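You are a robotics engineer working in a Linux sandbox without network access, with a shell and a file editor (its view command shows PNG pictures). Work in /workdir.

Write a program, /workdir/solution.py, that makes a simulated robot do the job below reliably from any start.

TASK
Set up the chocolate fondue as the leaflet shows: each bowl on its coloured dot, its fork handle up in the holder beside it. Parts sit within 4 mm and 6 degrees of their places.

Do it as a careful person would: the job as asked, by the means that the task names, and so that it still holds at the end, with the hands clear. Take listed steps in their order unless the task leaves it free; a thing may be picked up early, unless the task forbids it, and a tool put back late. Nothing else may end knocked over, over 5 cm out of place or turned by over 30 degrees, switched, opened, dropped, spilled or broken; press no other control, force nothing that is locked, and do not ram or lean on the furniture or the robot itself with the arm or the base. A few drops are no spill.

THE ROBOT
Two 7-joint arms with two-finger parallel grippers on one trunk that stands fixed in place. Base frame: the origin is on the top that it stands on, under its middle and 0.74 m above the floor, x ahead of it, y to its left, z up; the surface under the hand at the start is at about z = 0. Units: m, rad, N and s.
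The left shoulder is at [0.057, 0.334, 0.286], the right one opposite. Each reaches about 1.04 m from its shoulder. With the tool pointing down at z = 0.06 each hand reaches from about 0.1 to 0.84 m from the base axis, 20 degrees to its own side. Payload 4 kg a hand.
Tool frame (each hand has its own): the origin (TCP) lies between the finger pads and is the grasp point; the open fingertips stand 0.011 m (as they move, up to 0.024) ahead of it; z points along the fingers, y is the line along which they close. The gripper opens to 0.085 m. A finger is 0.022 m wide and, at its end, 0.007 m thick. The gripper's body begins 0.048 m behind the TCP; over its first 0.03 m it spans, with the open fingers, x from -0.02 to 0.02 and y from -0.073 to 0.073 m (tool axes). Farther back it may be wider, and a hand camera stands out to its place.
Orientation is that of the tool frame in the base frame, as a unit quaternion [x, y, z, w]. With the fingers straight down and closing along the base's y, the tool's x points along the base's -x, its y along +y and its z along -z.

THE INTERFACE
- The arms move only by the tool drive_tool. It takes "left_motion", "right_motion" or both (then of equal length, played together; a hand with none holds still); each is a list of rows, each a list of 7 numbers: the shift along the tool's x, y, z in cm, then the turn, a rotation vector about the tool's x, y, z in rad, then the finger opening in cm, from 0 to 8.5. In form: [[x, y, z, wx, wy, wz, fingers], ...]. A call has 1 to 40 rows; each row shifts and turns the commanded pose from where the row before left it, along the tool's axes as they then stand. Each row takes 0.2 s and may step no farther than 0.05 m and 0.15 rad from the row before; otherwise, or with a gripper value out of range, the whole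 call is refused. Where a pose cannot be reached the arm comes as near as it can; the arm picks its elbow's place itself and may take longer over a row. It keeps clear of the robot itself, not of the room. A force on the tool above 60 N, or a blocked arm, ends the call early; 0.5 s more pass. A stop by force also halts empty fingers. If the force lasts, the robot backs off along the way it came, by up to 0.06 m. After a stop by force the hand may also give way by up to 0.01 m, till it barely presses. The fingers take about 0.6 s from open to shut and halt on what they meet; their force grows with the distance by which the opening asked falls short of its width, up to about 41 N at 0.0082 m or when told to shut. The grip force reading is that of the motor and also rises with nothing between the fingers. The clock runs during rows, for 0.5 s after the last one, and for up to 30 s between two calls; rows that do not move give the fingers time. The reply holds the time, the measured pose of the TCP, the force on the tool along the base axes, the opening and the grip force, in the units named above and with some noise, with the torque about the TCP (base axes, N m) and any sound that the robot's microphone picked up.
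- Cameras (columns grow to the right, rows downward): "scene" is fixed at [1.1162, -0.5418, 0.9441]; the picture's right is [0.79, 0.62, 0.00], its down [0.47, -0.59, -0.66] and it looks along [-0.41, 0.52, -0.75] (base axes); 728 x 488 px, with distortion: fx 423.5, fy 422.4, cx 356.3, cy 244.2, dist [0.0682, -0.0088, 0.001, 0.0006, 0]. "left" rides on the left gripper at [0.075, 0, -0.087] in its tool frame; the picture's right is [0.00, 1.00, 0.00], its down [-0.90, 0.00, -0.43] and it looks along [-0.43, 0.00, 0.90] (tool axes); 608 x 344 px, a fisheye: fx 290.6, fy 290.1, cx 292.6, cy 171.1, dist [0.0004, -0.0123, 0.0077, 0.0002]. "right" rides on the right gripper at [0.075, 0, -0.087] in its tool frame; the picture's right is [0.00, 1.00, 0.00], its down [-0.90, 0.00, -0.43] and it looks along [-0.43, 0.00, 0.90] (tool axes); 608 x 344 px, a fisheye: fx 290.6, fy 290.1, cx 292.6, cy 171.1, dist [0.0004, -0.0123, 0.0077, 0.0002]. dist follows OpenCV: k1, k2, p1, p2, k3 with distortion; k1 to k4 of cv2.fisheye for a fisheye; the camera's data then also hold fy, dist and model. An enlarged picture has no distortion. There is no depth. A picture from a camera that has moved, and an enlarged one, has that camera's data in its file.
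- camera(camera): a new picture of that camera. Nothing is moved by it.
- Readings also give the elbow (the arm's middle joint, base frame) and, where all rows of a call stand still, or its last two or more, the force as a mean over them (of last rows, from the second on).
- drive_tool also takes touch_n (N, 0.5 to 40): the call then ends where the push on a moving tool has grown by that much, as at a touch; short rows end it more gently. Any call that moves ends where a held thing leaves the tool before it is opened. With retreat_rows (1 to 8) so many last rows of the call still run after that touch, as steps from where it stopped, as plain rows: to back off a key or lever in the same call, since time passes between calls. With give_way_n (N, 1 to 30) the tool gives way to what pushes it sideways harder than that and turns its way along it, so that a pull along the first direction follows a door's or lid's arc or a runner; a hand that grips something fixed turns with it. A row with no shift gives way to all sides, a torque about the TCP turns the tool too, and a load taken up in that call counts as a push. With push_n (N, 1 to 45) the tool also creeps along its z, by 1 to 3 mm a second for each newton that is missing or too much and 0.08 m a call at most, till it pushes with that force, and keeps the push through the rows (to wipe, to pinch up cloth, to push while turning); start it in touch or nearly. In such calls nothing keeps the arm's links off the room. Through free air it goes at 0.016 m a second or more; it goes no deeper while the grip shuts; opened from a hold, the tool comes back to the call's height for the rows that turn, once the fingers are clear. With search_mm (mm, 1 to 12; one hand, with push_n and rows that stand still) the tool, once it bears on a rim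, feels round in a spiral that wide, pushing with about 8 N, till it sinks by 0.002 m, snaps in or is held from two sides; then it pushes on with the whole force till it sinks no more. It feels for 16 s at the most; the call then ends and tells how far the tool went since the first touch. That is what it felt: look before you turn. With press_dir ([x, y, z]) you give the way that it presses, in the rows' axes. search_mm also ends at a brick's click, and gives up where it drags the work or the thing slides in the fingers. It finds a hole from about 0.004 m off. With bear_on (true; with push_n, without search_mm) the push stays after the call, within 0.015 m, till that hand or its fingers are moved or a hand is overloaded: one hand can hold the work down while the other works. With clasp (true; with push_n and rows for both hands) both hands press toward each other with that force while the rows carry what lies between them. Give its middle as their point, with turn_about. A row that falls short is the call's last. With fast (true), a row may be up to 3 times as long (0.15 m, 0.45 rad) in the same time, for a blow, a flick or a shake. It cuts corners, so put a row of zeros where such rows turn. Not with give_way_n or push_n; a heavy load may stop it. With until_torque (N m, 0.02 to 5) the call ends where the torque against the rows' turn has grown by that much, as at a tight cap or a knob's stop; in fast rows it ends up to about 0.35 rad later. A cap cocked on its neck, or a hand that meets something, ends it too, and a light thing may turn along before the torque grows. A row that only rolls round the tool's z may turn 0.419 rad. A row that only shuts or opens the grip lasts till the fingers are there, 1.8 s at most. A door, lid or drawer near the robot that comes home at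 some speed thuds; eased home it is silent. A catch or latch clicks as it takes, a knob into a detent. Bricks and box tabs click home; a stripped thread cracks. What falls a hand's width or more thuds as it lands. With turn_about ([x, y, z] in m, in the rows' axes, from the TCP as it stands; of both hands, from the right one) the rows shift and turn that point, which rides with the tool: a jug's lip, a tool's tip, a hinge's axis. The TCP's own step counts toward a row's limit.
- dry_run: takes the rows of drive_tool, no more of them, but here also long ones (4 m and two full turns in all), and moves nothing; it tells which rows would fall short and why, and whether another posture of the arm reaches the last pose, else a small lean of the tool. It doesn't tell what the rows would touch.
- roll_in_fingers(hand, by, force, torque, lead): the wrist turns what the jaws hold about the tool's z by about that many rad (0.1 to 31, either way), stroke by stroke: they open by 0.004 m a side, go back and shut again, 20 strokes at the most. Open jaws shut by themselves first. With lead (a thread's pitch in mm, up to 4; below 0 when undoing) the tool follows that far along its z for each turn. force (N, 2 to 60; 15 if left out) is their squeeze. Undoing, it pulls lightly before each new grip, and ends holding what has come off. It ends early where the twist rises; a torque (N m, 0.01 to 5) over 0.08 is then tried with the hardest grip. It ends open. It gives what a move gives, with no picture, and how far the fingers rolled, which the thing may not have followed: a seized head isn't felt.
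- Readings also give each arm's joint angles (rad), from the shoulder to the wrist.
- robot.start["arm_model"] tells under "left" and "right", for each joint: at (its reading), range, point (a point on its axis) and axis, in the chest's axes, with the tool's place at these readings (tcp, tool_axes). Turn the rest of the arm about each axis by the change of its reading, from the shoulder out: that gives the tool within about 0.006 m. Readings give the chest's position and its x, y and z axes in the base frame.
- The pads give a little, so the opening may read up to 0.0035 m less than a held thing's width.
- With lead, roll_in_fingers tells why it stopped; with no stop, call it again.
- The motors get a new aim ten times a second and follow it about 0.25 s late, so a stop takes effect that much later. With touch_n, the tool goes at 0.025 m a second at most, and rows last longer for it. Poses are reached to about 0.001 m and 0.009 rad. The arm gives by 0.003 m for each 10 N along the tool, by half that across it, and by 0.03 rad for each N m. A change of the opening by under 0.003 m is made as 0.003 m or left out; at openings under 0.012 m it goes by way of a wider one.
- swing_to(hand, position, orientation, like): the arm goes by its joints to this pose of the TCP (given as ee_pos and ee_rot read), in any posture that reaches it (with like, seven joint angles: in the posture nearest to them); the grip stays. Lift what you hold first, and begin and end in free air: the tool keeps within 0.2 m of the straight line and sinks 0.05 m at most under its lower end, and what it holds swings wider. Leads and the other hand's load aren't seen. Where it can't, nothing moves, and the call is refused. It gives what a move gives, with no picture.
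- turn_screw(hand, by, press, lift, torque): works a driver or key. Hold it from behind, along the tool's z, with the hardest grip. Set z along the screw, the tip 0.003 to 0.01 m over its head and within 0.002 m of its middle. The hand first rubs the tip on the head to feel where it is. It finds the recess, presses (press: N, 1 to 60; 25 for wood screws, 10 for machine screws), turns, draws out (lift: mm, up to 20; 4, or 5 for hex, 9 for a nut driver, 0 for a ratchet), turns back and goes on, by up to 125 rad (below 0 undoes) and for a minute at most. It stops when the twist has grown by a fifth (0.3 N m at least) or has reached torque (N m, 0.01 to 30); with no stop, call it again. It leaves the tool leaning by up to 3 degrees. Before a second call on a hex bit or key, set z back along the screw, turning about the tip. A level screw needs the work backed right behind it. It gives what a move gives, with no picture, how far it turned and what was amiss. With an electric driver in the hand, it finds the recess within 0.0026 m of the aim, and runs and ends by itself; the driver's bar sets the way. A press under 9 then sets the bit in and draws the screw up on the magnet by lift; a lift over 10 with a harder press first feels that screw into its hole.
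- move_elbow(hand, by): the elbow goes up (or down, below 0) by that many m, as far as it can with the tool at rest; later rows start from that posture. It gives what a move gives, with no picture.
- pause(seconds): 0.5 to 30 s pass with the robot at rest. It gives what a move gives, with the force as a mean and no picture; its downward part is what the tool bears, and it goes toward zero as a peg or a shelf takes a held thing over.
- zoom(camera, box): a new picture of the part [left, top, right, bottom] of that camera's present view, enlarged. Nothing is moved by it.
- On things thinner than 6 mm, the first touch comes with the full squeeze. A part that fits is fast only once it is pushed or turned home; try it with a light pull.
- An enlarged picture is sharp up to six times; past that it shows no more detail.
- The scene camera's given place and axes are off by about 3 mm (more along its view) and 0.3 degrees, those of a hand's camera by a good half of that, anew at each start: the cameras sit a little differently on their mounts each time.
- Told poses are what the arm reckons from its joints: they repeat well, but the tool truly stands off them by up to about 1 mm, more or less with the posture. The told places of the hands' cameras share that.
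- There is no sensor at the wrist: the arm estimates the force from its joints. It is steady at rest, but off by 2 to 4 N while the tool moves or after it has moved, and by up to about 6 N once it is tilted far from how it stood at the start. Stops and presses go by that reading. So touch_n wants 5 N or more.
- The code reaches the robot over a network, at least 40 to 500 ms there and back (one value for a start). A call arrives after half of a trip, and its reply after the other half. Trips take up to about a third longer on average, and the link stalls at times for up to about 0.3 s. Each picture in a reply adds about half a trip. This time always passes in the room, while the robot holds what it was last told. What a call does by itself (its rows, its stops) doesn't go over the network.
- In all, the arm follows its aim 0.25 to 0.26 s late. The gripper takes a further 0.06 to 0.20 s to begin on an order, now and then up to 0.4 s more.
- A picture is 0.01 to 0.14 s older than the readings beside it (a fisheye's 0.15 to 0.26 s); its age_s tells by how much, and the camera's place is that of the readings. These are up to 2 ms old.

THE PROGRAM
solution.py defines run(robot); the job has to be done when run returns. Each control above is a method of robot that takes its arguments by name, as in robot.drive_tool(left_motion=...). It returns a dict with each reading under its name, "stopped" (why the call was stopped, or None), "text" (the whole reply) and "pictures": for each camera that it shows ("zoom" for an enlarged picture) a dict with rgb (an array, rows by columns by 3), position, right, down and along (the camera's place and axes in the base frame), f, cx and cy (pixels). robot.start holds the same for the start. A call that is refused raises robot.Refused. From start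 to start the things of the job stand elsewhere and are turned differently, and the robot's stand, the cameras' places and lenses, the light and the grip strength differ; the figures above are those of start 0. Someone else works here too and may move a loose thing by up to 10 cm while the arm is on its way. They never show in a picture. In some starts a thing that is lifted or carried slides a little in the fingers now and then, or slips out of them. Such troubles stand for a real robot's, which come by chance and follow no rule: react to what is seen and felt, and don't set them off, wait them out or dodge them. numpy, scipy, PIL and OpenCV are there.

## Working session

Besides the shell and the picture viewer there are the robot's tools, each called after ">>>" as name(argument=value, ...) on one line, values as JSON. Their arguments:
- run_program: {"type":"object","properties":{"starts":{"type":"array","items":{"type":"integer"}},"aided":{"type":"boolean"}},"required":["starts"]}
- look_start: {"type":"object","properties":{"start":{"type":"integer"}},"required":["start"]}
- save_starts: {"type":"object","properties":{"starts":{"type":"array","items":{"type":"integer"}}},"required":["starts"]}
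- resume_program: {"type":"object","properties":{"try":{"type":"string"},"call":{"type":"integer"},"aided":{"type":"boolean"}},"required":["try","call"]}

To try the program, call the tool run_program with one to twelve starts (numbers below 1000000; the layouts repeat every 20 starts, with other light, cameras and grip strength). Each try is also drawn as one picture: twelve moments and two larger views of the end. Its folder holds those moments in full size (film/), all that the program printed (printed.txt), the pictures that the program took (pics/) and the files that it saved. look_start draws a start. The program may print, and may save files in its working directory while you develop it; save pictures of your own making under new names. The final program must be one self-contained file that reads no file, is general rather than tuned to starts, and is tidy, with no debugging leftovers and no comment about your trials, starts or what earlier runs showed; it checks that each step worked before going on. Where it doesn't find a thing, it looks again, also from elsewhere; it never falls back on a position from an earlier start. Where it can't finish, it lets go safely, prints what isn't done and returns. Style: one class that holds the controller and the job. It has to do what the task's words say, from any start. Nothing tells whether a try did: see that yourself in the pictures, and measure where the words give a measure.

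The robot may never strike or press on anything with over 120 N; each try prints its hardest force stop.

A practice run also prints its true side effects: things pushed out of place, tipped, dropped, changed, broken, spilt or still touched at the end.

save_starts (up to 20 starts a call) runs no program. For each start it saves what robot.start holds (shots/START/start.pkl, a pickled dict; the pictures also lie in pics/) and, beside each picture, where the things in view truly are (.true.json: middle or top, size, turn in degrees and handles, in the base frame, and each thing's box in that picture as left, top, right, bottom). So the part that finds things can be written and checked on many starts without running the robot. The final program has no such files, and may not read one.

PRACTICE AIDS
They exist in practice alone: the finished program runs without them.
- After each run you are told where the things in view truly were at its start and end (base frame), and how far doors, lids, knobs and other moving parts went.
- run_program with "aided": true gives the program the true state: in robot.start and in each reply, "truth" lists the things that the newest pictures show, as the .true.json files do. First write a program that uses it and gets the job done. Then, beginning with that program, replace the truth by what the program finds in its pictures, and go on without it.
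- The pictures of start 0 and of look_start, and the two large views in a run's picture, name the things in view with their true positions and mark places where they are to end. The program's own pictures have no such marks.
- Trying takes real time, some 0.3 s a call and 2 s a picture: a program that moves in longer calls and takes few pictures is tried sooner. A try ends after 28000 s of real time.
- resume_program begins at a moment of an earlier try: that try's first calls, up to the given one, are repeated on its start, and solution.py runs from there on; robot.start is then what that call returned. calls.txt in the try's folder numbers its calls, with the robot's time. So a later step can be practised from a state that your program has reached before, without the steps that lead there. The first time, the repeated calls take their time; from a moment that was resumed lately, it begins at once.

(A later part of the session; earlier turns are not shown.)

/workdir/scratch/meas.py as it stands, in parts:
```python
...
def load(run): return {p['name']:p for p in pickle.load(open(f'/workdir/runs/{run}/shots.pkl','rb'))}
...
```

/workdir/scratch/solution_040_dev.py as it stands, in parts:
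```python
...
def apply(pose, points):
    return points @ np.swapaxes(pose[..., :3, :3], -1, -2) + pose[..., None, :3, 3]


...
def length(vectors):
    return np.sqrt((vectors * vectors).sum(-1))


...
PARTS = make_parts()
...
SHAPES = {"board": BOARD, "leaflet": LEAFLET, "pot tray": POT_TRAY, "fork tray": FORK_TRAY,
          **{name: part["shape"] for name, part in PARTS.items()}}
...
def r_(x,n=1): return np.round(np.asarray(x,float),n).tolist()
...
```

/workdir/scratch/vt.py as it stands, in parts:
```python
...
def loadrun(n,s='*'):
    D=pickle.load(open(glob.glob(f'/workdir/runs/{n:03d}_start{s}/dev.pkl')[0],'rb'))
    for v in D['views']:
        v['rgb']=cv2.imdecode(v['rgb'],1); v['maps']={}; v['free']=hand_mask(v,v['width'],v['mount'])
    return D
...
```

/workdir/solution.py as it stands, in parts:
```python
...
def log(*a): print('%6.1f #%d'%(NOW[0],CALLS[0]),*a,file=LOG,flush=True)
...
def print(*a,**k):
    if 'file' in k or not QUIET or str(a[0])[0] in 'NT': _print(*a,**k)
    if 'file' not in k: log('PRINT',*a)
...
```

>>> run_program(starts=[1,2,9,12,14,17], aided=true)

```text
start 1: the program ran to its end; ended at 1522 s after 730 calls; force stops 0; side effects: none; picture: runs/041_start1/film.png
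truly, at the start (base frame, m): fondue board middle [0.48, -0.01, 0.032], turned 90.0 degrees; black leg middle [0.655, -0.308, 0.049], turned 92.0 degrees; black leg middle [0.654, -0.261, 0.049], turned 92.0 degrees; black leg middle [0.653, -0.214, 0.049], turned 92.0 degrees; pink tealight middle [0.536, -0.4, 0.013], turned 50.0 degrees; pot ring middle [0.533, -0.261, 0.01], turned -168.0 degrees; fondue pot middle [0.625, -0.397, 0.036], turned 92.0 degrees; red dip bowl middle [0.635, 0.431, 0.023], turned 88.0 degrees; red fondue fork middle [0.559, 0.292, 0.023], turned 88.0 degrees; green dip bowl middle [0.589, 0.369, 0.023], turned 88.0 degrees; green fondue fork middle [0.556, 0.232, 0.023], turned 88.0 degrees; yellow dip bowl middle [0.542, 0.435, 0.023], turned 88.0 degrees; yellow fondue fork middle [0.56, 0.322, 0.023], turned 88.0 degrees; blue dip bowl middle [0.497, 0.373, 0.023], turned 88.0 degrees; blue fondue fork middle [0.558, 0.262, 0.023], turned 88.0 degrees; fondue set leaflet middle [0.204, -0.058, 0.133], turned 90.0 degrees
truly, at the end (base frame, m): fondue board middle [0.48, -0.01, 0.032], turned 90.0 degrees; black leg middle [0.655, -0.308, 0.049], turned 92.0 degrees; black leg middle [0.654, -0.261, 0.049], turned 92.0 degrees; black leg middle [0.653, -0.214, 0.049], turned 92.0 degrees; pink tealight middle [0.536, -0.4, 0.013], turned 50.0 degrees; pot ring middle [0.533, -0.261, 0.01], turned -168.0 degrees; fondue pot middle [0.625, -0.397, 0.036], turned 92.0 degrees; red dip bowl middle [0.635, 0.432, 0.023], turned 88.0 degrees; red fondue fork middle [0.556, -0.071, 0.103], turned 13.0 degrees; green dip bowl middle [0.589, 0.369, 0.023], turned 88.0 degrees; green fondue fork middle [0.398, -0.086, 0.103], turned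 -55.0 degrees; yellow dip bowl middle [0.542, 0.435, 0.023], turned 88.0 degrees; yellow fondue fork middle [0.41, 0.066, 0.103], turned -33.0 degrees; blue dip bowl middle [0.497, 0.373, 0.023], turned 88.0 degrees; blue fondue fork middle [0.556, 0.057, 0.104], turned 0.0 degrees; fondue set leaflet middle [0.204, -0.058, 0.133], turned 90.0 degrees

start 2: the program ran to its end; ended at 1566 s after 735 calls; force stops 0; side effects: none; picture: runs/041_start2/film.png
truly, at the start (base frame, m): fondue board middle [0.505, 0.036, 0.032], turned 88.0 degrees; black leg middle [0.668, -0.265, 0.049], turned 87.0 degrees; black leg middle [0.67, -0.218, 0.049], turned 87.0 degrees; black leg middle [0.673, -0.171, 0.049], turned 87.0 degrees; pink tealight middle [0.523, -0.345, 0.013], turned 87.0 degrees; pot ring middle [0.556, -0.219, 0.01], turned 87.0 degrees; fondue pot middle [0.63, -0.351, 0.036], turned 87.0 degrees; red dip bowl middle [0.643, 0.459, 0.023], turned 93.0 degrees; red fondue fork middle [0.58, 0.313, 0.023], turned 93.0 degrees; green dip bowl middle [0.603, 0.393, 0.023], turned 93.0 degrees; green fondue fork middle [0.583, 0.253, 0.023], turned 93.0 degrees; yellow dip bowl middle [0.55, 0.454, 0.023], turned 93.0 degrees; yellow fondue fork middle [0.578, 0.343, 0.023], turned 93.0 degrees; blue dip bowl middle [0.511, 0.388, 0.023], turned 93.0 degrees; blue fondue fork middle [0.581, 0.283, 0.023], turned 93.0 degrees; fondue set leaflet middle [0.261, 0.028, 0.133], turned 84.0 degrees
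truly, at the end (base frame, m): fondue board middle [0.505, 0.036, 0.032], turned 88.0 degrees; black leg middle [0.668, -0.265, 0.049], turned 87.0 degrees; black leg middle [0.67, -0.218, 0.049], turned 87.0 degrees; black leg middle [0.673, -0.171, 0.049], turned 87.0 degrees; pink tealight middle [0.523, -0.345, 0.013], turned 87.0 degrees; pot ring middle [0.556, -0.219, 0.01], turned 87.0 degrees; fondue pot middle [0.63, -0.351, 0.036], turned 87.0 degrees; red dip bowl middle [0.643, 0.459, 0.023], turned 93.0 degrees; red fondue fork middle [0.577, -0.039, 0.104], turned -32.0 degrees; green dip bowl middle [0.603, 0.393, 0.023], turned 93.0 degrees; green fondue fork middle [0.424, -0.034, 0.104], turned -52.0 degrees; yellow dip bowl middle [0.55, 0.455, 0.023], turned 93.0 degrees; yellow fondue fork middle [0.431, 0.099, 0.103], turned -6.0 degrees; blue dip bowl middle [0.51, 0.388, 0.023], turned 93.0 degrees; blue fondue fork middle [0.579, 0.102, 0.104], turned -68.0 degrees; toy boat middle [0.45, -0.5, 0.018], turned 160.0 degrees

start 9: the program ran to its end; ended at 1606 s after 719 calls; force stops 0; side effects: none; picture: runs/041_start9/film.png
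truly, at the start (base frame, m): fondue board middle [0.578, -0.001, 0.032], turned 92.0 degrees; black leg middle [0.735, -0.302, 0.049], turned 95.0 degrees; black leg middle [0.731, -0.255, 0.049], turned 95.0 degrees; black leg middle [0.727, -0.208, 0.049], turned 95.0 degrees; pink tealight middle [0.621, -0.41, 0.013], turned -96.0 degrees; pot ring middle [0.618, -0.272, 0.01], turned 95.0 degrees; fondue pot middle [0.709, -0.393, 0.036], turned 95.0 degrees; red dip bowl middle [0.673, 0.423, 0.023], turned 87.0 degrees; red fondue fork middle [0.595, 0.285, 0.023], turned 87.0 degrees; green dip bowl middle [0.627, 0.362, 0.023], turned 87.0 degrees; green fondue fork middle [0.591, 0.225, 0.023], turned 87.0 degrees; yellow dip bowl middle [0.58, 0.428, 0.023], turned 87.0 degrees; yellow fondue fork middle [0.596, 0.315, 0.023], turned 87.0 degrees; blue dip bowl middle [0.534, 0.367, 0.023], turned 87.0 degrees; blue fondue fork middle [0.593, 0.255, 0.023], turned 87.0 degrees; fondue set leaflet middle [0.3, -0.098, 0.133], turned 88.0 degrees
truly, at the end (base frame, m): fondue board middle [0.578, -0.001, 0.032], turned 92.0 degrees; black leg middle [0.735, -0.302, 0.049], turned 95.0 degrees; black leg middle [0.731, -0.255, 0.049], turned 95.0 degrees; black leg middle [0.727, -0.208, 0.049], turned 95.0 degrees; pink tealight middle [0.621, -0.41, 0.013], turned -96.0 degrees; pot ring middle [0.618, -0.272, 0.01], turned 95.0 degrees; fondue pot middle [0.709, -0.393, 0.036], turned 95.0 degrees; red dip bowl middle [0.673, 0.423, 0.023], turned 87.0 degrees; red fondue fork middle [0.656, -0.069, 0.104], turned 18.0 degrees; green dip bowl middle [0.626, 0.362, 0.023], turned 87.0 degrees; green fondue fork middle [0.505, -0.082, 0.103],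 turned -12.0 degrees; yellow dip bowl middle [0.58, 0.429, 0.023], turned 87.0 degrees; yellow fondue fork middle [0.493, 0.059, 0.103], turned -42.0 degrees; blue dip bowl middle [0.534, 0.367, 0.023], turned 87.0 degrees; blue fondue fork middle [0.654, 0.07, 0.104], turned 64.0 degrees; fondue set leaflet middle [0.3, -0.098, 0.133], turned 88.0 degrees

start 12: the program ran to its end; ended at 1695 s after 696 calls; force stops 0; side effects: none; picture: runs/041_start12/film.png
truly, at the start (base frame, m): fondue board middle [0.48, -0.01, 0.032], turned 90.0 degrees; black leg middle [0.639, -0.302, 0.049], turned 89.0 degrees; black leg middle [0.64, -0.255, 0.049], turned 89.0 degrees; black leg middle [0.641, -0.208, 0.049], turned 89.0 degrees; pink tealight middle [0.475, -0.356, 0.013], turned -41.0 degrees; pot ring middle [0.526, -0.26, 0.01], turned 89.0 degrees; fondue pot middle [0.604, -0.39, 0.036], turned 89.0 degrees; red dip bowl middle [0.571, 0.428, 0.023], turned 89.0 degrees; red fondue fork middle [0.497, 0.288, 0.023], turned 89.0 degrees; green dip bowl middle [0.526, 0.365, 0.023], turned 89.0 degrees; green fondue fork middle [0.495, 0.228, 0.023], turned 89.0 degrees; yellow dip bowl middle [0.478, 0.43, 0.023], turned 89.0 degrees; yellow fondue fork middle [0.498, 0.318, 0.023], turned 89.0 degrees; blue dip bowl middle [0.433, 0.367, 0.023], turned 89.0 degrees; blue fondue fork middle [0.496, 0.258, 0.023], turned 89.0 degrees; fork tray middle [0.501, 0.338, 0.012], turned 89.0 degrees
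truly, at the end (base frame, m): fondue board middle [0.48, -0.01, 0.032], turned 90.0 degrees; black leg middle [0.639, -0.302, 0.049], turned 89.0 degrees; black leg middle [0.64, -0.255, 0.049], turned 89.0 degrees; black leg middle [0.641, -0.208, 0.049], turned 89.0 degrees; pink tealight middle [0.475, -0.356, 0.013], turned -41.0 degrees; pot ring middle [0.526, -0.26, 0.01], turned 89.0 degrees; fondue pot middle [0.604, -0.39, 0.036], turned 89.0 degrees; red dip bowl middle [0.571, 0.428, 0.023], turned 89.0 degrees; red fondue fork middle [0.554, -0.078, 0.104], turned 34.0 degrees; green dip bowl middle [0.526, 0.365, 0.023], turned 89.0 degrees; green fondue fork middle [0.403, -0.083, 0.104], turned -19.0 degrees; yellow dip bowl middle [0.478, 0.431, 0.023], turned 89.0 degrees; yellow fondue fork middle [0.404, 0.058, 0.104], turned -58.0 degrees; blue dip bowl middle [0.433, 0.368, 0.023], turned 89.0 degrees; blue fondue fork middle [0.561, 0.058, 0.104], turned -22.0 degrees; fondue set leaflet middle [0.197, -0.016, 0.133], turned 100.0 degrees

start 14: the program ran to its end; ended at 1582 s after 678 calls; force stops 0; side effects: none; picture: runs/041_start14/film.png
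truly, at the start (base frame, m): fondue board middle [0.4, 0.033, 0.032], turned 90.0 degrees; black leg middle [0.575, -0.27, 0.049], turned 87.0 degrees; black leg middle [0.578, -0.223, 0.049], turned 87.0 degrees; black leg middle [0.58, -0.176, 0.049], turned 87.0 degrees; pink tealight middle [0.418, -0.359, 0.013], turned 51.0 degrees; pot ring middle [0.464, -0.223, 0.01], turned 87.0 degrees; fondue pot middle [0.538, -0.356, 0.036], turned 87.0 degrees; red dip bowl middle [0.581, 0.454, 0.023], turned 83.0 degrees; red fondue fork middle [0.493, 0.322, 0.023], turned 83.0 degrees; green dip bowl middle [0.53, 0.396, 0.023], turned 83.0 degrees; green fondue fork middle [0.486, 0.262, 0.023], turned 83.0 degrees; yellow dip bowl middle [0.489, 0.466, 0.023], turned 83.0 degrees; yellow fondue fork middle [0.497, 0.352, 0.023], turned 83.0 degrees; blue dip bowl middle [0.438, 0.408, 0.023], turned 83.0 degrees; blue fondue fork middle [0.489, 0.292, 0.023], turned 83.0 degrees; pot tray middle [0.497, -0.277, 0.013], turned 87.0 degrees
truly, at the end (base frame, m): fondue board middle [0.4, 0.033, 0.032], turned 90.0 degrees; black leg middle [0.575, -0.27, 0.049], turned 87.0 degrees; black leg middle [0.578, -0.223, 0.049], turned 87.0 degrees; black leg middle [0.58, -0.176, 0.049], turned 87.0 degrees; pink tealight middle [0.418, -0.359, 0.013], turned 51.0 degrees; pot ring middle [0.464, -0.223, 0.01], turned 87.0 degrees; fondue pot middle [0.538, -0.356, 0.036], turned 87.0 degrees; red dip bowl middle [0.581, 0.454, 0.023], turned 83.0 degrees; red fondue fork middle [0.476, -0.045, 0.103], turned -13.0 degrees; green dip bowl middle [0.53, 0.396, 0.023], turned 83.0 degrees; green fondue fork middle [0.333, -0.036, 0.103], turned -75.0 degrees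; yellow dip bowl middle [0.489, 0.466, 0.023], turned 83.0 degrees; yellow fondue fork middle [0.317, 0.098, 0.103], turned -62.0 degrees; blue dip bowl middle [0.438, 0.408, 0.023], turned 83.0 degrees; blue fondue fork middle [0.471, 0.111, 0.103], turned 32.0 degrees; fondue set leaflet middle [0.17, -0.048, 0.133], turned 88.0 degrees

start 17: the program ran to its end; ended at 1591 s after 710 calls; force stops 0; side effects: none; picture: runs/041_start17/film.png
truly, at the start (base frame, m): fondue board middle [0.508, 0.04, 0.032], turned 89.0 degrees; black leg middle [0.678, -0.259, 0.049], turned 89.0 degrees; black leg middle [0.679, -0.212, 0.049], turned 89.0 degrees; black leg middle [0.68, -0.165, 0.049], turned 89.0 degrees; pink tealight middle [0.54, -0.328, 0.013], turned 4.0 degrees; pot ring middle [0.565, -0.217, 0.01], turned 89.0 degrees; fondue pot middle [0.643, -0.359, 0.036], turned 44.0 degrees; red dip bowl middle [0.641, 0.47, 0.023], turned 88.0 degrees; red fondue fork middle [0.567, 0.33, 0.023], turned 89.0 degrees; green dip bowl middle [0.597, 0.407, 0.023], turned 88.0 degrees; green fondue fork middle [0.565, 0.27, 0.023], turned 89.0 degrees; yellow dip bowl middle [0.548, 0.472, 0.023], turned 88.0 degrees; yellow fondue fork middle [0.568, 0.36, 0.023], turned 89.0 degrees; blue dip bowl middle [0.504, 0.41, 0.023], turned 88.0 degrees; blue fondue fork middle [0.566, 0.3, 0.023], turned 89.0 degrees; fondue set leaflet middle [0.264, -0.022, 0.133], turned 99.0 degrees
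truly, at the end (base frame, m): fondue board middle [0.508, 0.04, 0.032], turned 89.0 degrees; black leg middle [0.678, -0.259, 0.049], turned 89.0 degrees; black leg middle [0.679, -0.212, 0.049], turned 89.0 degrees; black leg middle [0.68, -0.165, 0.049], turned 89.0 degrees; pink tealight middle [0.54, -0.328, 0.013], turned 4.0 degrees; pot ring middle [0.565, -0.217, 0.01], turned 89.0 degrees; fondue pot middle [0.643, -0.359, 0.036], turned 44.0 degrees; red dip bowl middle [0.641, 0.47, 0.023], turned 88.0 degrees; red fondue fork middle [0.577, -0.024, 0.103], turned 40.0 degrees; green dip bowl middle [0.597, 0.407, 0.023], turned 88.0 degrees; green fondue fork middle [0.435, -0.029, 0.104], turned -90.0 degrees; yellow dip bowl middle [0.548, 0.473, 0.023], turned 88.0 degrees; yellow fondue fork middle [0.435, 0.113, 0.104], turned 49.0 degrees; blue dip bowl middle [0.504, 0.41, 0.023], turned 88.0 degrees; blue fondue fork middle [0.594, 0.109, 0.103], turned 82.0 degrees; fondue set leaflet middle [0.264, -0.022, 0.133], turned 99.0 degrees
```

```bash
cd /workdir && cp scratch/solution_037.py solution.py && cat > scratch/res.py <<'E'
import re,glob,sys,numpy as np,collections
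R=collections.defaultdict(list)
for f in sorted(glob.glob(f'/workdir/runs/{int(sys.argv[1]):03d}_start*/log.txt')):
    for l in open(f):
        if 'TROUBLE' in l: print(f[14:26],l[:200])
        if 'RESULT' not in l: continue
        kind=l.split('RESULT')[1].split()[1]; s=[]
        for part in l.split('=>'):
            m=re.search(r'foot (\S+)@(\S+) lean (\S+)@(\S+) off (\S+) yaw (\S+) tilt (\S+)',part); s.append(list(map(float,m.groups())))
        R[kind].append(s)
rel=lambda s: abs((s[3]-s[5]+90)%180-90)
for k,v in R.items():
    v.sort(key=lambda s:rel(s[0]))
    print(k,len(v),'good',sum(b[2]<1.45 and b[4]<3.2 for a,b in v),'ok',sum(b[2]<2.3 and b[4]<3.8 for a,b in v))
    print('  '.join(f"{rel(a):.0f}:{a[2]}>{b[2]}"+(f"({b[4]})" if b[2]<2.3 else f"[{rel(b):.0f},{'back' if np.cos(np.radians(a[3]-b[3]))>.5 else 'over' if np.cos(np.radians(a[3]-b[3]))<-.5 else 'side'}]") for a,b in v))
E
python3 scratch/res.py 41; grep -h SCRAMBLED runs/041_start*/log.txt | sed -E 's/.*lean ([0-9.]+)@.*off ([0-9.]+).*/\1(\2)/' | sort -n | tr '\n' ' '
```

```text
cage 48 good 19 ok 26
0:3.6>0.7(0.6)  1:3.6>2.1(3.1)  1:4.3>1.8(2.9)  2:4.4>0.5(0.6)  2:4.2>7.0[85,side]  2:2.5>1.4(2.3)  2:3.8>0.2(0.7)  6:3.9>1.0(2.0)  12:3.9>1.2(1.8)  14:2.5>4.3[0,over]  17:2.7>7.2[88,side]  19:2.9>7.1[74,side]  30:3.8>8.0[81,side]  36:4.7>6.5[80,side]  39:5.6>5.8[40,side]  45:6.0>5.6[44,side]  46:4.2>7.4[78,back]  55:5.6>5.3[84,over]  59:5.2>5.1[82,over]  60:5.0>5.0[84,over]  80:7.4>7.1[87,back]  81:7.8>0.8(2.8)  82:8.0>8.0[87,back]  82:7.6>1.1(2.8)  83:7.7>1.0(2.6)  84:7.5>7.0[90,back]  84:8.1>0.6(2.2)  85:7.5>2.1(4.0)  85:8.3>2.2(3.2)  85:8.1>0.7(2.5)  86:7.9>0.7(2.8)  86:8.2>0.9(2.9)  86:7.2>1.6(3.3)  86:7.7>1.0(2.8)  87:7.8>1.1(3.6)  88:7.1>0.9(2.8)  88:6.0>0.8(2.4)  89:7.1>0.7(1.5)  89:6.4>2.3[86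,over]  89:2.3>7.3[85,over]  89:7.9>2.1(3.8)  89:6.9>5.6[37,back]  89:6.0>7.8[85,over]  89:7.2>2.2(2.9)  89:7.2>7.1[88,back]  90:7.0>1.1(2.7)  90:6.8>1.9(3.5)  90:6.2>0.9(2.7)
grip 48 good 8 ok 19
1:4.4>7.2[84,side]  1:3.9>7.5[79,side]  2:2.6>7.3[81,side]  2:2.9>8.0[83,side]  3:3.3>7.9[86,side]  3:4.2>7.2[88,side]  3:3.7>1.6(2.5)  3:4.3>2.3[89,side]  5:4.4>1.3(2.4)  7:3.9>0.4(1.1)  9:3.8>7.4[85,side]  10:4.1>7.2[88,side]  12:2.4>7.2[84,side]  14:2.6>8.2[89,side]  16:4.2>4.0[1,over]  16:3.7>7.4[81,side]  17:4.5>0.8(2.0)  23:2.9>7.0[89,side]  24:2.6>7.2[87,side]  25:2.3>0.5(0.4)  28:2.7>7.0[87,over]  31:3.9>7.9[86,over]  37:5.6>7.0[89,over]  40:5.8>4.2[14,over]  44:5.6>6.9[84,over]  52:5.4>6.5[85,over]  73:6.7>4.8[44,side]  74:7.1>1.6(3.0)  78:7.4>1.4(2.7)  80:6.5>7.1[88,over]  81:8.0>2.3[59,over]  82:5.1>4.4[89,over]  84:5.0>8.1[86,over]  84:5.3>1.2(2.1)  84:7.7>7.2[78,back]  85:7.0>1.6(3.2)  85:7.3>1.2(3.0)  85:6.5>1.0(2.7)  85:7.8>1.3(3.4)  87:7.1>1.5(3.4)  87:8.0>1.7(3.2)  88:7.2>1.5(3.3)  88:7.1>1.5(2.9)  89:6.0>6.9[90,over]  89:6.4>1.7(3.3)  90:7.0>2.0(3.3)  90:2.4>4.7[58,over]  90:8.1>1.8(3.7)
open 48 good 16 ok 25
1:4.0>4.2[2,back]  1:4.3>7.2[89,side]  4:3.9>7.4[79,side]  8:4.5>1.7(2.5)  9:3.5>0.5(1.4)  10:2.9>7.6[77,side]  10:3.9>2.3[89,side]  11:2.7>2.2(2.7)  13:4.5>6.9[89,side]  14:4.2>7.5[84,side]  16:3.5>7.9[89,side]  19:2.9>8.3[85,side]  24:2.7>7.6[82,side]  26:3.2>7.7[86,over]  44:4.8>4.7[36,side]  58:4.7>7.1[88,over]  72:5.0>8.0[82,over]  78:7.2>0.9(2.6)  79:7.5>1.1(3.0)  79:7.6>4.2[46,back]  81:7.3>1.7(3.0)  81:7.4>1.6(3.8)  84:7.2>1.3(3.3)  84:7.2>1.9(3.8)  84:8.0>0.7(2.9)  84:6.9>0.7(2.3)  84:8.5>0.7(2.3)  85:7.4>7.7[81,back]  85:6.5>1.7(3.1)  85:7.6>1.7(3.8)  86:7.9>7.8[87,back]  86:7.2>1.1(2.6)  86:7.9>0.9(3.1)  87:7.2>2.1(2.8)  87:8.3>1.1(2.7)  87:8.0>1.0(3.2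)  87:7.6>2.0(4.2)  88:7.2>1.7(3.2)  89:8.1>0.7(2.9)  89:7.0>0.8(2.6)  89:4.4>7.0[90,over]  89:7.0>1.1(2.9)  90:8.0>0.6(2.8)  90:6.9>0.8(2.4)  90:2.7>7.5[85,over]  90:7.0>1.0(2.7)  90:7.9>1.2(3.2)  90:7.5>0.5(2.9)
2.2(3.1) 2.3(3.2) 2.3(3.2) 2.4(2.9) 2.4(3.7) 2.4(4.1) 2.5(2.9) 2.5(3.4) 2.6(3.0) 2.6(3.1) 2.6(3.5) 2.7(3.3) 2.7(3.4) 2.7(3.7) 2.7(4.2) 2.9(3.3) 2.9(3.5) 2.9(3.6) 2.9(3.7) 2.9(3.7) 3.2(4.1) 3.3(3.9) 3.5(3.7) 3.5(4.1) 3.6(4.3) 3.6(4.5) 3.7(4.4) 3.7(4.6) 3.8(4.1) 3.8(4.8) 3.8(4.8) 3.9(4.3) 3.9(4.6) 3.9(4.7) 3.9(4.8) 3.9(4.9) 4.1(4.7) 4.2(4.8) 4.3(4.8) 4.3(5.2) 4.3(5.2) 4.4(4.9) 4.4(5.0) 4.4(5.5) 4.5(4.9) 4.5(5.1) 4.5(5.4) 5.0(5.9) 5.0(6.8) 5.2(6.7) 5.4(6.4) 5.6(6.6) 5.6(6.9) 6.0(7.1) 6.0(7.1) 6.0(7.3) 6.0(7.5) 6.2(6.9) 6.4(7.5) 6.4(7.7) 6.5(8.4) 6.7(8.1) 6.8(8.0) 7.1(8.3) 7.2(7.9) 7.2(8.0) 7.2(8.6) 7.4(8.5) 7.5(8.6) 7.6(8.5) 7.6(8.7) 7.6(8.8) 7.7(8.9) 7.7(9.1) 7.8(8.6) 7.9(9.1) 7.9(9.2) 7.9(9.2) 8.0(9.2) 8.0(9.3) 8.1(8.9) 8.1(9.1) 8.1(9.1) 8.1(9.2) 8.2(8.8) 8.3(8.8) 
```

```bash
cd /workdir; n=$(grep -n "PUT right tealight" runs/040_start2/log.txt | head -1 | cut -d: -f1); m=$(grep -n "SET_DOWN" runs/040_start2/log.txt | head -1 | cut -d: -f1); sed -n "$((n-6)),${m}p" runs/040_start2/log.txt | grep -vE "elbow|stopped" | cut -c1-135 | head -70
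```

```text
  78.1 #34    drive r 1  [523.0, -345.0, 108.0] err [0.0, 0.0, -0.1] 0.002 w52.4 F [1.4, 2.1, -0.1] 
  79.5 #35    drive r 4  [522.0, -344.0, 67.0] err [-0.6, 0.6, -0.6] 0.005 w52.0 F [-2.1, 0.9, -0.1] 
  81.4 #36    drive r 7 {'touch_n': 9} [524.0, -345.0, 50.0] err [0.8, -0.3, 0.4] 0.009 w52.0 F [0.3, 0.8, -0.3] 
  83.0 #37    drive r 5 {'touch_n': 9} [523.0, -345.0, 37.0] err [-0.2, -0.1, -0.4] 0.003 w52.0 F [-0.4, 1.2, 0.9] 
  84.2 #38    drive r 1  [523.0, -345.0, 37.0] err [0.1, 0.0, 0.2] 0.000 w37.7 F [-0.2, 1.3, 0.8] 
  86.2 #39    drive r 7  [522.0, -344.0, 92.0] err [-0.5, 0.5, 0.1] 0.000 w37.7 F [-0.6, 0.6, -2.0] 
  86.2 #39 PUT right tealight
  90.8 #40    drive r 19  [505.0, 35.0, 82.0] err [0.6, -0.6, 0.1] 0.007 w37.7 F [1.1, 0.9, 0.5] [0.8, 0.8, 0.2, 1.3, -0.2, 1.0, -1.1]
  90.8 #41   m67 board [15] e0.94 p0.74 s0.45 d [-0.2, -0.5, -0.2] [0.0, -0.0, 0.0] err[-0.5, -0.7, -0.7] tilt 0
  90.8 #41   m68 tealight [15] e0.88 p1.00 s0.77 d [-0.9, 0.2, -1.2] [0.2, 0.3, 0.0] err[-0.6, 0.4, 0.3] tilt 0
  93.4 #42    drive r 7 {'touch_n': 8} [505.0, 36.0, 70.0] err [-0.0, 0.5, 0.5] 0.005 w37.7 F [-0.9, 0.8, 0.5] 
  94.8 #43    drive r 4 {'touch_n': 8} [505.0, 35.0, 63.0] err [0.3, 0.1, -0.4] 0.006 w37.7 F [1.2, 1.1, 0.7] 
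  96.0 #44    drive r 3 {'touch_n': 8} [505.0, 35.0, 59.0] err [-0.0, 0.1, -0.4] 0.006 w37.7 F [2.4, 2.3, 0.4] 
  97.7 #45    drive r 8 {'touch_n': 8} [504.0, 36.0, 52.0] err [-1.0, 1.1, 11.8] 0.003 w37.7 F [0.8, 0.0, 1.4] 
  99.1 #46    drive r 4  [506.0, 35.0, 76.0] err [1.8, -1.4, 0.8] 0.007 w37.7 F [0.3, 0.2, 1.0] 
  99.1 #47   m69 board [16] e0.93 p0.74 s0.39 d [0.2, 0.8, 0.3] [0.0, 0.0, -0.0] err[-0.3, 0.1, -0.5] tilt 0
  99.1 #47   m70 tealight [16] e0.66 p1.00 s0.81 d [0.3, 0.2, -1.1] [-1.0, -2.0, -0.0] err[-1.8, 0.4, -1.1] tilt 7
  99.1 #47   m71 tealight [16] e0.85 p1.00 s0.77 d [0.7, 0.1, -0.6] [-3.3, -5.0, -0.0] err[-1.8, 0.6, -0.6] tilt 7
  99.1 #47   m72 tealight [16] e0.85 p1.00 s0.77 d [0.0, -0.0, 0.0] [-0.0, -0.0, -0.0] err[-1.8, 0.6, -0.5] tilt 7
 101.5 #48    drive r 5  [507.0, 34.0, 84.0] err [-0.6, 0.1, -0.3] 0.007 w37.7 F [2.4, 0.6, -0.1] 
 101.5 #49   m73 board [17] e0.92 p0.66 s0.45 d [0.1, -0.6, -0.3] [0.0, -0.0, -0.0] err[-0.3, -0.5, -0.7] tilt 0
 101.5 #49   m74 tealight [17] e0.82 p1.00 s0.78 d [0.1, -0.2, -0.2] [-0.0, 0.1, 0.0] err[-1.8, 0.1, -1.0] tilt 1
 104.2 #50    drive r 7 {'touch_n': 10} [507.0, 34.0, 70.0] err [-0.5, 0.2, -0.1] 0.005 w37.7 F [-0.7, 2.9, -0.2] 
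 105.5 #51    drive r 4 {'touch_n': 10} [508.0, 33.0, 64.0] err [0.4, -1.0, 0.3] 0.005 w37.7 F [1.9, 1.9, -0.8] 
 106.9 #52    drive r 4 {'touch_n': 10} [507.0, 34.0, 61.0] err [-0.5, 0.2, 0.5] 0.009 w37.7 F [0.3, 0.1, -0.5] 
 108.8 #53    drive r 9 {'touch_n': 10} [507.0, 34.0, 53.0] err [-0.7, 0.8, 12.2] 0.003 w37.7 F [-0.7, 0.2, 0.4] 
 110.2 #54    drive r 4  [508.0, 34.0, 76.0] err [0.7, -0.2, -0.2] 0.007 w37.7 F [1.7, 2.2, 1.3] 
 113.5 #55    drive l 13  [528.0, 182.0, 134.0] err [0.2, 0.7, 0.0] 0.003 w85.3 F [-3.4, -0.7, 0.4] 
 117.9 #57    drive l 7  [528.0, 181.0, 334.0] err [-0.6, -0.6, 0.2] 0.003 w85.3 F [-2.1, 0.2, 0.2] 
 132.8 #63    swing l 6 [406.0, 38.0, 323.0] [0.2, 0.2, -1.0, 1.8, -2.3, -1.1, -1.6] off 0.06
 134.6 #64    drive l 6  [405.0, 37.0, 184.0] err [-0.9, -0.5, 0.0] 0.007 w85.3 F [1.0, -2.1, 1.8] 
 134.6 #65   m75 board [18, 19] e0.72 p0.82 s0.80 d [0.1, -0.0, 0.6] [-0.0, -0.0, 0.1] err[-0.2, -0.5, -0.1] tilt 0
 134.6 #65   m76 tealight [18, 19] e0.58 p0.75 s0.75 d [1.2, 0.1, 1.5] [0.3, -0.0, -0.0] err[-1.2, 1.1, 0.6] tilt 9
 134.6 #65   m77 tealight [18, 19] e0.72 p0.75 s0.75 d [3.3, -1.4, 2.1] [-3.4, -6.2, -0.0] err[0.1, 0.2, 1.1] tilt 9
 134.6 #65   m78 tealight [18, 19] e0.74 p0.75 s0.73 d [-0.8, -0.1, 0.5] [-0.2, -0.1, 0.0] err[-0.7, 0.1, 1.6] tilt 9
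 137.8 #66    drive r 5  [509.0, 33.0, 82.0] err [0.0, 0.1, 0.4] 0.006 w37.7 F [1.3, 1.2, -1.0] 
 140.1 #67    drive l 8  [412.0, 4.0, 189.0] err [0.2, 0.1, -0.9] 0.005 w85.3 F [1.1, -1.5, 1.5] 
 141.3 #69    drive l 1  [412.0, 4.0, 189.0] err [-0.0, 0.3, -0.5] 0.001 w85.3 F [1.0, -1.5, 1.4] 
 150.3 #73    swing l 4 [489.0, 134.0, 190.0] [0.0, 0.4, -0.0, 1.9, -0.8, 0.8, -1.2] off 0.00
 151.1 #74    drive l 1  [490.0, 132.0, 190.0] err [0.1, -0.8, 0.3] 0.003 w85.3 F [-1.7, -0.6, 0.1] 
 151.1 #75   m79 board [20, 21] e0.74 p0.96 s0.85 d [0.3, 0.2, -0.3] [0.0, -0.0, 0.1] err[0.1, -0.3, -0.4] tilt 0
 151.1 #75   m80 tealight [20, 21] e0.72 p0.63 s0.65 d [-0.1, 0.3, 0.2] [-0.6, -1.5, -0.1] err[-0.4, -0.1, 1.5] tilt 2
 151.1 #75   m81 tealight [20, 21] e0.73 p0.62 s0.65 d [-0.0, 0.3, 0.2] [-0.6, -1.8, -0.1] err[-0.3, -0.2, 1.5] tilt 2
 154.4 #76    drive r 7 {'touch_n': 12} [509.0, 33.0, 67.0] err [-0.5, -0.1, -0.3] 0.006 w37.7 F [-0.1, 1.6, 0.2] 
 155.8 #77    drive r 4 {'touch_n': 12} [510.0, 33.0, 62.0] err [-0.1, -0.2, 0.4] 0.006 w37.7 F [0.5, 0.8, 0.5] 
 157.2 #78    drive r 4 {'touch_n': 12} [510.0, 33.0, 57.0] err [-0.2, -0.1, -0.0] 0.009 w37.7 F [1.1, 1.4, -0.1] 
 159.1 #79    drive r 9 {'touch_n': 12} [509.0, 34.0, 52.0] err [-0.8, 0.6, 13.4] 0.011 w37.7 F [-2.1, 0.2, 1.3] 
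 160.5 #80    drive r 4  [511.0, 33.0, 74.0] err [1.7, -0.2, 0.5] 0.010 w37.7 F [1.1, -0.5, -1.1] 
 161.8 #81    drive l 3  [491.0, 133.0, 184.0] err [0.3, -0.0, -0.3] 0.003 w85.3 F [-2.5, -0.4, 0.9] 
 173.2 #84    drive l 49  [407.0, 37.0, 185.0] err [-0.5, -0.7, 0.5] 0.012 w85.3 F [0.9, -2.9, 2.0] [0.7, 0.4, -0.4, 2.1, 1.2, 0.8, 1.1
 173.2 #85   m82 board [22, 23] e0.74 p1.00 s0.82 d [-0.2, 0.4, -0.1] [-0.0, 0.0, 0.1] err[-0.1, 0.1, -0.5] tilt 0
 173.2 #85   m83 tealight [22, 23] e0.58 p0.84 s0.74 d [-0.4, 0.4, -1.0] [-2.0, -1.4, 0.2] err[-1.5, 0.7, 1.1] tilt 8
 173.2 #85   m84 tealight [22, 23] e0.72 p0.84 s0.74 d [1.3, -0.5, -0.8] [-5.3, -5.2, 0.3] err[-0.3, 0.3, 1.2] tilt 8
 173.2 #85   m85 tealight [22, 23] e0.70 p0.84 s0.75 d [-0.0, 0.2, 0.1] [-0.0, 0.0, 0.0] err[-0.3, 0.4, 1.3] tilt 8
 176.4 #86    drive r 5  [511.0, 31.0, 80.0] err [0.1, 0.2, 0.1] 0.003 w37.7 F [0.3, 1.2, -0.5] 
 178.7 #87    drive l 8  [412.0, 4.0, 188.0] err [-0.1, 0.1, -0.7] 0.008 w85.3 F [1.4, -2.1, -0.2] 
 185.1 #89    drive l 27  [529.0, 181.0, 139.0] err [0.2, -0.4, -0.1] 0.006 w85.3 F [-1.4, -0.6, 0.0] [-0.7, 1.1, -0.8, 1.5, -0.3, 1.0,
 185.1 #90   m86 board [24, 25] e0.80 p0.81 s0.84 d [-0.3, -0.0, 0.0] [0.0, 0.0, 0.0] err[-0.3, 0.1, -0.5] tilt 0
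 185.1 #90   m87 tealight [24, 25] e0.70 p0.66 s0.70 d [-0.5, -0.1, -0.3] [-0.2, -0.5, -0.0] err[-0.5, 1.2, 1.2] tilt 1
 185.1 #90   m88 tealight [24, 25] e0.71 p0.66 s0.70 d [-0.6, -0.6, -0.2] [0.6, -2.0, -0.5] err[-0.9, 0.6, 1.3] tilt 1
 188.5 #91    drive r 7 {'touch_n': 12} [510.0, 30.0, 67.0] err [-0.7, -0.8, -0.0] 0.006 w37.7 F [1.5, 2.2, -0.7] 
 189.9 #92    drive r 4 {'touch_n': 12} [511.0, 30.0, 60.0] err [0.2, -0.2, -0.4] 0.006 w37.7 F [0.9, 1.6, -0.5] 
 191.1 #93    drive r 3 {'touch_n': 12} [511.0, 32.0, 58.0] err [-0.0, 0.9, 0.9] 0.009 w37.7 F [1.9, 1.2, -0.3] 
 193.3 #94    drive r 9 {'touch_n': 12} [511.0, 31.0, 50.0] err [-0.2, 0.5, 12.0] 0.006 w37.7 F [0.7, 0.1, -0.5] 
 194.7 #95    drive r 4  [511.0, 31.0, 73.0] err [0.1, -0.6, -0.2] 0.000 w37.7 F [1.4, 0.7, 0.1] 
 194.7 #96   m89 board [26] e0.85 p0.25 s0.46 d [0.1, -0.2, -0.0] [0.0, -0.0, -0.2] err[-0.2, -0.1, -0.5] tilt 0
 194.7 #96   m90 tealight [26] e0.85 p1.00 s0.76 d [-0.5, -0.4, 0.0] [0.4, 0.7, 0.1] err[-0.8, 0.6, 1.3] tilt 1
 196.8 #97    drive r 4 {'touch_n': 12} [511.0, 32.0, 67.0] err [-0.8, 0.5, -0.3] 0.010 w37.7 F [2.3, -0.3, -0.3] 
 198.2 #98    drive r 4 {'touch_n': 12} [513.0, 31.0, 61.0] err [0.8, -0.6, 0.3] 0.010 w37.7 F [2.9, 0.7, 0.0] 
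 199.5 #99    drive r 4 {'touch_n': 12} [512.0, 32.0, 57.0] err [-0.2, 0.4, -0.3] 0.006 w37.7 F [1.2, 0.5, 0.3] 
```

```bash
cd /workdir && cat > scratch/t3.py <<'E'
import glob,re,collections
S=collections.defaultdict(list)
for f in sorted(glob.glob('/workdir/runs/0[34]*_start*/log.txt')):
    cur=None
    for l in open(f):
        m=re.search(r'PUT (\w+) (.*)',l)
        if m: cur=[f[14:-8].replace('_start',':'),[]]; S[re.sub(r' \d|red |green |blue |yellow ','',m.group(2))].append(cur)
        elif re.search('CHECK|PRINT|STAND_FORK',l): cur=None
        elif cur and 'touch_n' in l:
            z=float(re.search(r'err \[.*?, .*?, (.*?)\]',l).group(1))
            if z>3: cur[1].append(round(z-9,1))
for k,v in S.items():
    print(k,len(v),[(a,b) for a,b in v if len(b)>(k!='fork')])
print(sorted(b[0] for a,b in S['tealight'] if b))
E
python3 scratch/t3.py; m=$(grep -n "SET_DOWN" runs/040_start2/log.txt | head -1 | cut -d: -f1);  sed -n "$((m-12)),$((m+400))p" runs/040_start2/log.txt | grep -vE "elbow|stopped|drive . [0-9]+  |swing" | awk '/INSTALL leg 1/{exit} {print}' | grep -vE "tealight \[[0-9]+, [0-9]+\] e0.[0-5]" | cut -c1-135 | tail -32; grep -n "TEALIGHT =" -A6 src/a_shapes.py; grep -n "^BOARD =" -A16 src/a_shapes.py
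```

```text
tealight 78 [('030:209', [6.6, 0.9]), ('030:210', [3.5, 2.2]), ('031:23', [3.5, 2.6]), ('031:302', [5.2, 6.2, 2.4]), ('032:0', [3.1, 5.1, 2.6]), ('032:23', [2.8, 3.3, 4.3, 4.3, 5.3, 5.4, 4.5]), ('032:4', [9.9, 8.2, 2.3]), ('034:13', [5.3, 4.6, 1.3]), ('034:2', [4.7, 2.9, 2.2]), ('036:13', [4.5, 3.8, 1.9]), ('038:19', [3.3, 2.5]), ('039:2', [4.9, 3.3, 1.0]), ('040:2', [2.8, 3.2, 4.4, 3.0, 5.5, 4.5])]
leg 264 [('030:201', [13.9, 0.1]), ('030:209', [14.0, 0.2]), ('030:210', [13.9, 0.0]), ('030:217', [12.6, -1.6]), ('032:19', [10.2, 10.9, 9.9, 9.7, 9.5, 13.7]), ('032:19', [10.3, 10.7, 10.8, 10.9, 10.6, 10.3, 10.4, 10.5, 10.5]), ('032:23', [15.9, 15.0]), ('033:11', [11.3, 11.0, 11.4, 11.5, 11.1, 11.6, 11.1, 11.2, 11.3]), ('033:17', [11.1, 11.3, 11.0, 10.8, 14.3, 10.0, 10.9, 13.4]), ('033:17', [10.2, 13.1, 11.4, 14.2, 10.5, 10.3, 11.3, 10.9, 11.2]), ('033:17', [13.7, 10.7, 10.3, 10.8, 10.4, 13.5, 11.7, 10.5, 13.9]), ('033:17', [11.6, 11.3, 10.8, 11.0, 12.5, 12.5, 11.0, 11.3, 13.2]), ('033:28', [12.9, 12.1, 11.0, 10.0, 7.5]), ('033:6', [5.9, 4.9, 4.8, 13.5, 4.9, 4.8, 5.4, 6.1, 5.1]), ('034:10', [4.8, 4.9, 5.3, 5.1, 4.7, 5.2, 4.7, 4.6, 4.3]), ('034:13', [12.8, -0.6]), ('036:13', [6.6, 5.9, 7.1, 7.5, 7.0, 6.9, 7.6, 7.9, 7.0]), ('038:515', [13.0, -1.1])]
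ring 40 []
pot 41 []
bowl 198 [('032:4', [4.8, 5.6, -0.5]), ('032:9', [7.4, 7.1, -0.4]), ('033:11', [3.9, 4.2, -0.4]), ('033:12', [-5.4, -3.1, -5.4, -5.0, 0.6]), ('033:12', [-4.3, 0.7]), ('033:12', [-4.9, -3.0, -5.2, -2.5, 1.3]), ('033:12', [-3.8, -5.8, -4.7]), ('033:12', [-5.8, -3.3, -3.2, 5.0, -4.1, 5.8, -5.5, 12.0]), ('038:12', [2.9, 2.4, -0.7]), ('038:515', [3.1, 2.6, 2.5, 0.1]), ('039:23', [3.4, 0.3])]
fork 212 [('038:1', [28.7])]
[-0.9, -0.8, -0.5, -0.4, -0.4, -0.1, 0.0, 0.1, 0.2, 0.2, 0.2, 0.2, 0.3, 0.3, 0.3, 0.3, 0.4, 0.4, 0.5, 0.6, 0.6, 0.6, 0.8, 0.9, 1.0, 1.0, 1.0, 1.1, 1.2, 1.2, 1.3, 1.3, 1.4, 1.4, 1.6, 1.7, 1.7, 1.7, 1.8, 1.8, 1.9, 1.9, 2.0, 2.3, 2.4, 2.4, 2.6, 2.6, 2.6, 2.7, 2.8, 2.8, 3.1, 3.3, 3.5, 3.5, 4.5, 4.7, 4.9, 5.2, 5.3, 6.6, 9.9]
 211.3 #107 PRINT tealight: the tealight doesn't go into its place
 211.3 #107 SET_DOWN right
 235.2 #110    drive r 32 {'touch_n': 8} [400.0, -236.0, 29.0] err [0.8, 0.1, 29.3] 0.002 w37.7 F [1.4, 0.8, -1.5] 
 238.4 #112 INSTALL tealight
 238.4 #112 FIND tealight
 244.6 #117   m93 tealight [28, 29] e0.75 p0.00 s0.91 d [1.8, -3.7, -5.7] [-0.3, 0.2, 0.0] err[111.5, 263.0, 11.7] tilt 0
 244.6 #117   m94 tealight [28, 29] e0.84 p-0.00 s0.91 d [2.3, -11.5, -2.2] [3.9, 0.5, -0.0] err[112.0, 254.7, 15.2] tilt 0
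 244.6 #117   m95 tealight [28, 29] e0.83 p-0.00 s0.91 d [-0.1, -0.2, 0.1] [0.1, -0.1, -0.0] err[111.9, 254.5, 15.3] tilt 0
 244.6 #117   m96 tealight [28, 29] e0.91 p1.00 s0.99 d [-0.6, 0.3, -1.1] [-0.1, -0.1, 0.0] err[0.8, 0.1, 1.5] tilt 0
 244.6 #117   m97 tealight [28, 29] e0.91 p1.00 s0.99 d [-0.0, 0.0, -0.2] [-0.5, 0.2, -0.0] err[0.8, 0.2, 1.2] tilt 0
 244.6 #117   m98 tealight [28, 29] e0.92 p1.00 s0.99 d [-0.4, 0.2, -0.5] [1.3, 2.0, -0.0] err[0.6, 0.2, 0.8] tilt 0
 244.6 #117   m100 tealight [28, 29] e0.90 p1.00 s0.99 d [-6.7, 5.9, -13.3] [0.2, 0.0, 0.0] err[1.0, -0.1, 2.8] tilt 0
 244.6 #117   m101 tealight [28, 29] e0.92 p1.00 s0.99 d [-0.8, 0.4, -1.9] [0.1, 2.7, 0.0] err[0.6, 0.2, 0.8] tilt 0
 244.6 #117   m102 tealight [28, 29] e0.92 p1.00 s0.99 d [-0.0, 0.0, -0.1] [0.2, -0.2, -0.0] err[0.6, 0.2, 0.7] tilt 0
 244.6 #117   m111 tealight [28, 29] e0.68 p0.06 s0.31 d [1.8, 3.0, 1.9] [-0.1, 0.0, 0.2] err[-84.8, 160.4, 30.9] tilt 0
 244.6 #117  spot tealight 1.3125063875307854 5.0s [395.8, -230.9, 2.0]
 244.6 #117 TAKE tealight
 244.6 #117  plan right tealight 0.015 3.5 0.8s (np.int64(10), np.int64(1))
 253.3 #119   m112 tealight [30] e0.82 p1.00 s0.99 d [-1.2, 0.3, -0.3] [-0.0, -0.0, -0.0] err[-0.4, 0.4, 1.1] tilt 0
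 257.9 #122    drive r 7 {'touch_n': 9} [399.0, -233.0, 46.0] err [-0.0, 0.6, 0.4] 0.005 w52.4 F [0.3, 0.2, 1.5] 
 259.5 #123    drive r 5 {'touch_n': 9} [397.0, -232.0, 33.0] err [-0.2, -0.1, -0.7] 0.005 w52.4 F [2.9, 1.2, -0.2] 
 262.7 #125 PUT right tealight
 266.2 #127   m113 board [31] e0.89 p0.58 s0.48 d [0.5, -0.1, 0.4] [0.0, -0.0, -0.0] err[0.1, -0.4, -0.1] tilt 0
 266.2 #127   m114 tealight [31] e0.80 p1.00 s0.78 d [-0.2, 0.2, -0.2] [0.3, 0.3, 0.0] err[-1.1, 0.6, 0.1] tilt 0
 268.9 #128    drive r 7 {'touch_n': 8} [508.0, 33.0, 71.0] err [-0.5, -0.8, 0.3] 0.006 w37.7 F [1.3, -1.0, 1.4] 
 270.3 #129    drive r 4 {'touch_n': 8} [509.0, 34.0, 64.0] err [1.0, 0.2, -0.5] 0.004 w37.7 F [0.9, -0.4, 1.0] 
 271.7 #130    drive r 4 {'touch_n': 8} [508.0, 33.0, 61.0] err [-0.6, -0.5, 0.4] 0.004 w37.7 F [0.9, 1.2, 0.9] 
 273.6 #131    drive r 9 {'touch_n': 8} [507.0, 34.0, 53.0] err [-1.5, 0.5, 11.4] 0.007 w37.7 F [-0.7, -0.3, 2.1] 
 276.6 #133 CHECK right tealight
 283.4 #138   m115 board [32, 33] e0.89 p0.66 s0.69 d [-0.1, 0.1, -0.2] [-0.0, 0.0, 0.0] err[0.0, -0.3, -0.3] tilt 0
 283.4 #138   m116 tealight [32, 33] e0.82 p1.00 s0.99 d [1.7, -0.7, -0.6] [-0.1, -0.9, 0.0] err[-0.1, -0.5, 1.5] tilt 0
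 283.4 #138  placed tealight True 1.9mm 0.7deg TRUE 0.5mm 0deg
219:TEALIGHT = make_shape(
220-    edges=[rim(18.1, 14.1, 40, wall=0), rim(19.2, 14.1, 40), rim(19, 0, 16, face=-1)],
221-    spots=[("pink", circle(13, 14, 8), 1), ("pink", circle(26, 14, 8), -0.7)],
222-    tubes=[(0, 0, 0, 19, 0, 15)], middle=10, round_=True)
223-
224-LEG = make_shape(
225-    edges=[rim(6, 74.8, 20), rim(4, 85.6, 14), rim(6, 1, 24, face=-1)],
180:BOARD = make_shape(
181-    edges=[rim(23, 24, 24), rim(20.2, 22.5, 16, wall=0), border(94.75, 149.75, 15.5, 8)]
182-    + [rim(r, z, 20, *at, wall=0) for at in DOTS.values() for r, z in ((12, 18), (26, 23))]
183-    + [rim(r, z, 14, *at, wall=0) for at in SOCKETS for r, z in ((9.5, 34), (6.4, 32.5))]
184-    + [rim(r, z, 14, *at, wall=0) for at in HOLDERS.values() for r, z in ((8, 63), (4.9, 61.4))],
185-    walls=[wall(7.9, 28, 56, 4, *at) for at in HOLDERS.values()],
186-    spots=[(colour, circle(6, 18, 3, *at), 0.25) for colour, at in DOTS.items()],
187-    tubes=[(0, 0, 19.5, 23, 0, 24)] + [(*at, 22.5, 26, 0, 23) for at in DOTS.values()]
188-    + [(*at, 6.4, 9.5, 0, 34) for at in SOCKETS] + [(*at, 5, 8, 0, 63) for at in HOLDERS.values()],
189-    boxes=[(0, 0, 9, 95, 150, 9)], middle=18)
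190-
191-
192-def holder_shape(at):
193-    """One of the board's fork holders by itself, in the board's axes."""
194-    return make_shape(edges=[rim(8, 63, 24, *at, wall=0), rim(4.9, 61.4, 16, *at, wall=0), rim(8, 18, 16, *at, face=0)],
195-                      walls=[wall(7.9, 22, 59, 12, *at)], spots=[], tubes=[(*at, 5, 8, 18, 63)])
196-
```

```bash
cd /workdir/scratch && cat > t4.py <<'E'
from vt import *
import re,os,collections
rows=collections.defaultdict(list); keep=[]
for d in sorted(glob.glob('/workdir/runs/0[34]*_start*')):
    if not os.path.exists(d+'/dev.pkl'): continue
    D=pickle.load(open(d+'/dev.pkl','rb')); seen=set()
    for m in D['meas']:
        n=m['name']; v=D['views'][m['views'][0]]
        if n in PARTS and n not in m['pose'] and n not in seen and m['pivot'] is not None and len(m['views'])==1 and v['truth']:
            seen.add(n); key={'tealight':'tealight','ring':'pot ring','pot':'fondue pot'}.get(n) or ('black leg' if 'leg' in n else n.replace(' bowl',' dip bowl').replace(' fork',' fondue fork'))
            sh=SHAPES[n]; c=apply(m['result']['pose'],((sh['low']+sh['high'])/2)[None])[0]; g=apply(m['guess'],((sh['low']+sh['high'])/2)[None])[0]
            ts=[t for t in v['truth'] if key in t['name']]; b=[t for t in v['truth'] if 'fondue board' in t['name']]
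            if not ts or not b: continue
            t=min(ts,key=lambda t:length(np.array(t['centre'])-c)); R=v['tool'][v['hand']][:3,:3]
            e=(c-t['centre'])*1000; eb=(m['pose']['board'][:3,3]+[0,0,.0315]-b[0]['centre'])*1000
            if length(e)<5: rows[re.sub(r' \d|red |green |blue |yellow ','',n)].append(np.r_[e@R,eb@R,1000*(g-t['centre'])@R])
            if n=='tealight': keep.append((d,m,v))
pickle.dump(keep,open('tl.pkl','wb'))
for k,r in rows.items():
    r=np.array(r); print(k,len(r),'part',r[:,:3].mean(0).round(2),r[:,:3].std(0).round(2),'board',r[:,3:6].mean(0).round(2),r[:,3:6].std(0).round(2),'rel',(r[:,:3]-r[:,3:6]).mean(0).round(2),(r[:,:3]-r[:,3:6]).std(0).round(2),'guess',np.median(r[:,6:],0).round(2))
E
python3 t4.py
```

```text
tealight 40 part [-1.01 -0.05 -0.08] [0.69 0.44 0.64] board [ 0.02 -0.07  0.52] [0.45 0.59 0.27] rel [-1.04  0.02 -0.6 ] [0.84 0.58 0.65] guess [-0.68 -0.2  -0.4 ]
leg 71 part [-0.23  0.19  0.5 ] [0.71 0.52 0.86] board [0.07 0.1  0.56] [0.71 0.52 0.32] rel [-0.31  0.09 -0.06] [0.85 0.53 0.86] guess [-0.26  0.02  0.2 ]
bowl 89 part [ 0.38 -0.11  0.25] [0.53 0.5  0.53] board [ 0.03 -0.18  0.59] [0.41 0.48 0.24] rel [ 0.35  0.08 -0.35] [0.57 0.47 0.51] guess [ 0.19 -0.11  0.3 ]
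pot 17 part [-0.17  0.26  1.4 ] [0.51 0.78 0.59] board [ 0.08 -0.17  0.62] [0.42 0.52 0.27] rel [-0.25  0.43  0.78] [0.37 0.97 0.62] guess [ 0.1   1.65 -1.36]
ring 5 part [ 0.99 -0.33 -0.58] [0.59 0.5  0.35] board [0.17 0.16 0.6 ] [0.43 0.69 0.26] rel [ 0.82 -0.5  -1.18] [0.25 0.35 0.41] guess [ 0.57 -0.71 -1.17]
fork 3 part [ 2.14 -0.02  0.37] [0.99 0.41 1.32] board [-0.53 -1.83  0.69] [0.25 2.51 0.32] rel [ 2.67  1.81 -0.31] [1.1  2.91 1.61] guess [ 0.66 -0.63  0.29]
```

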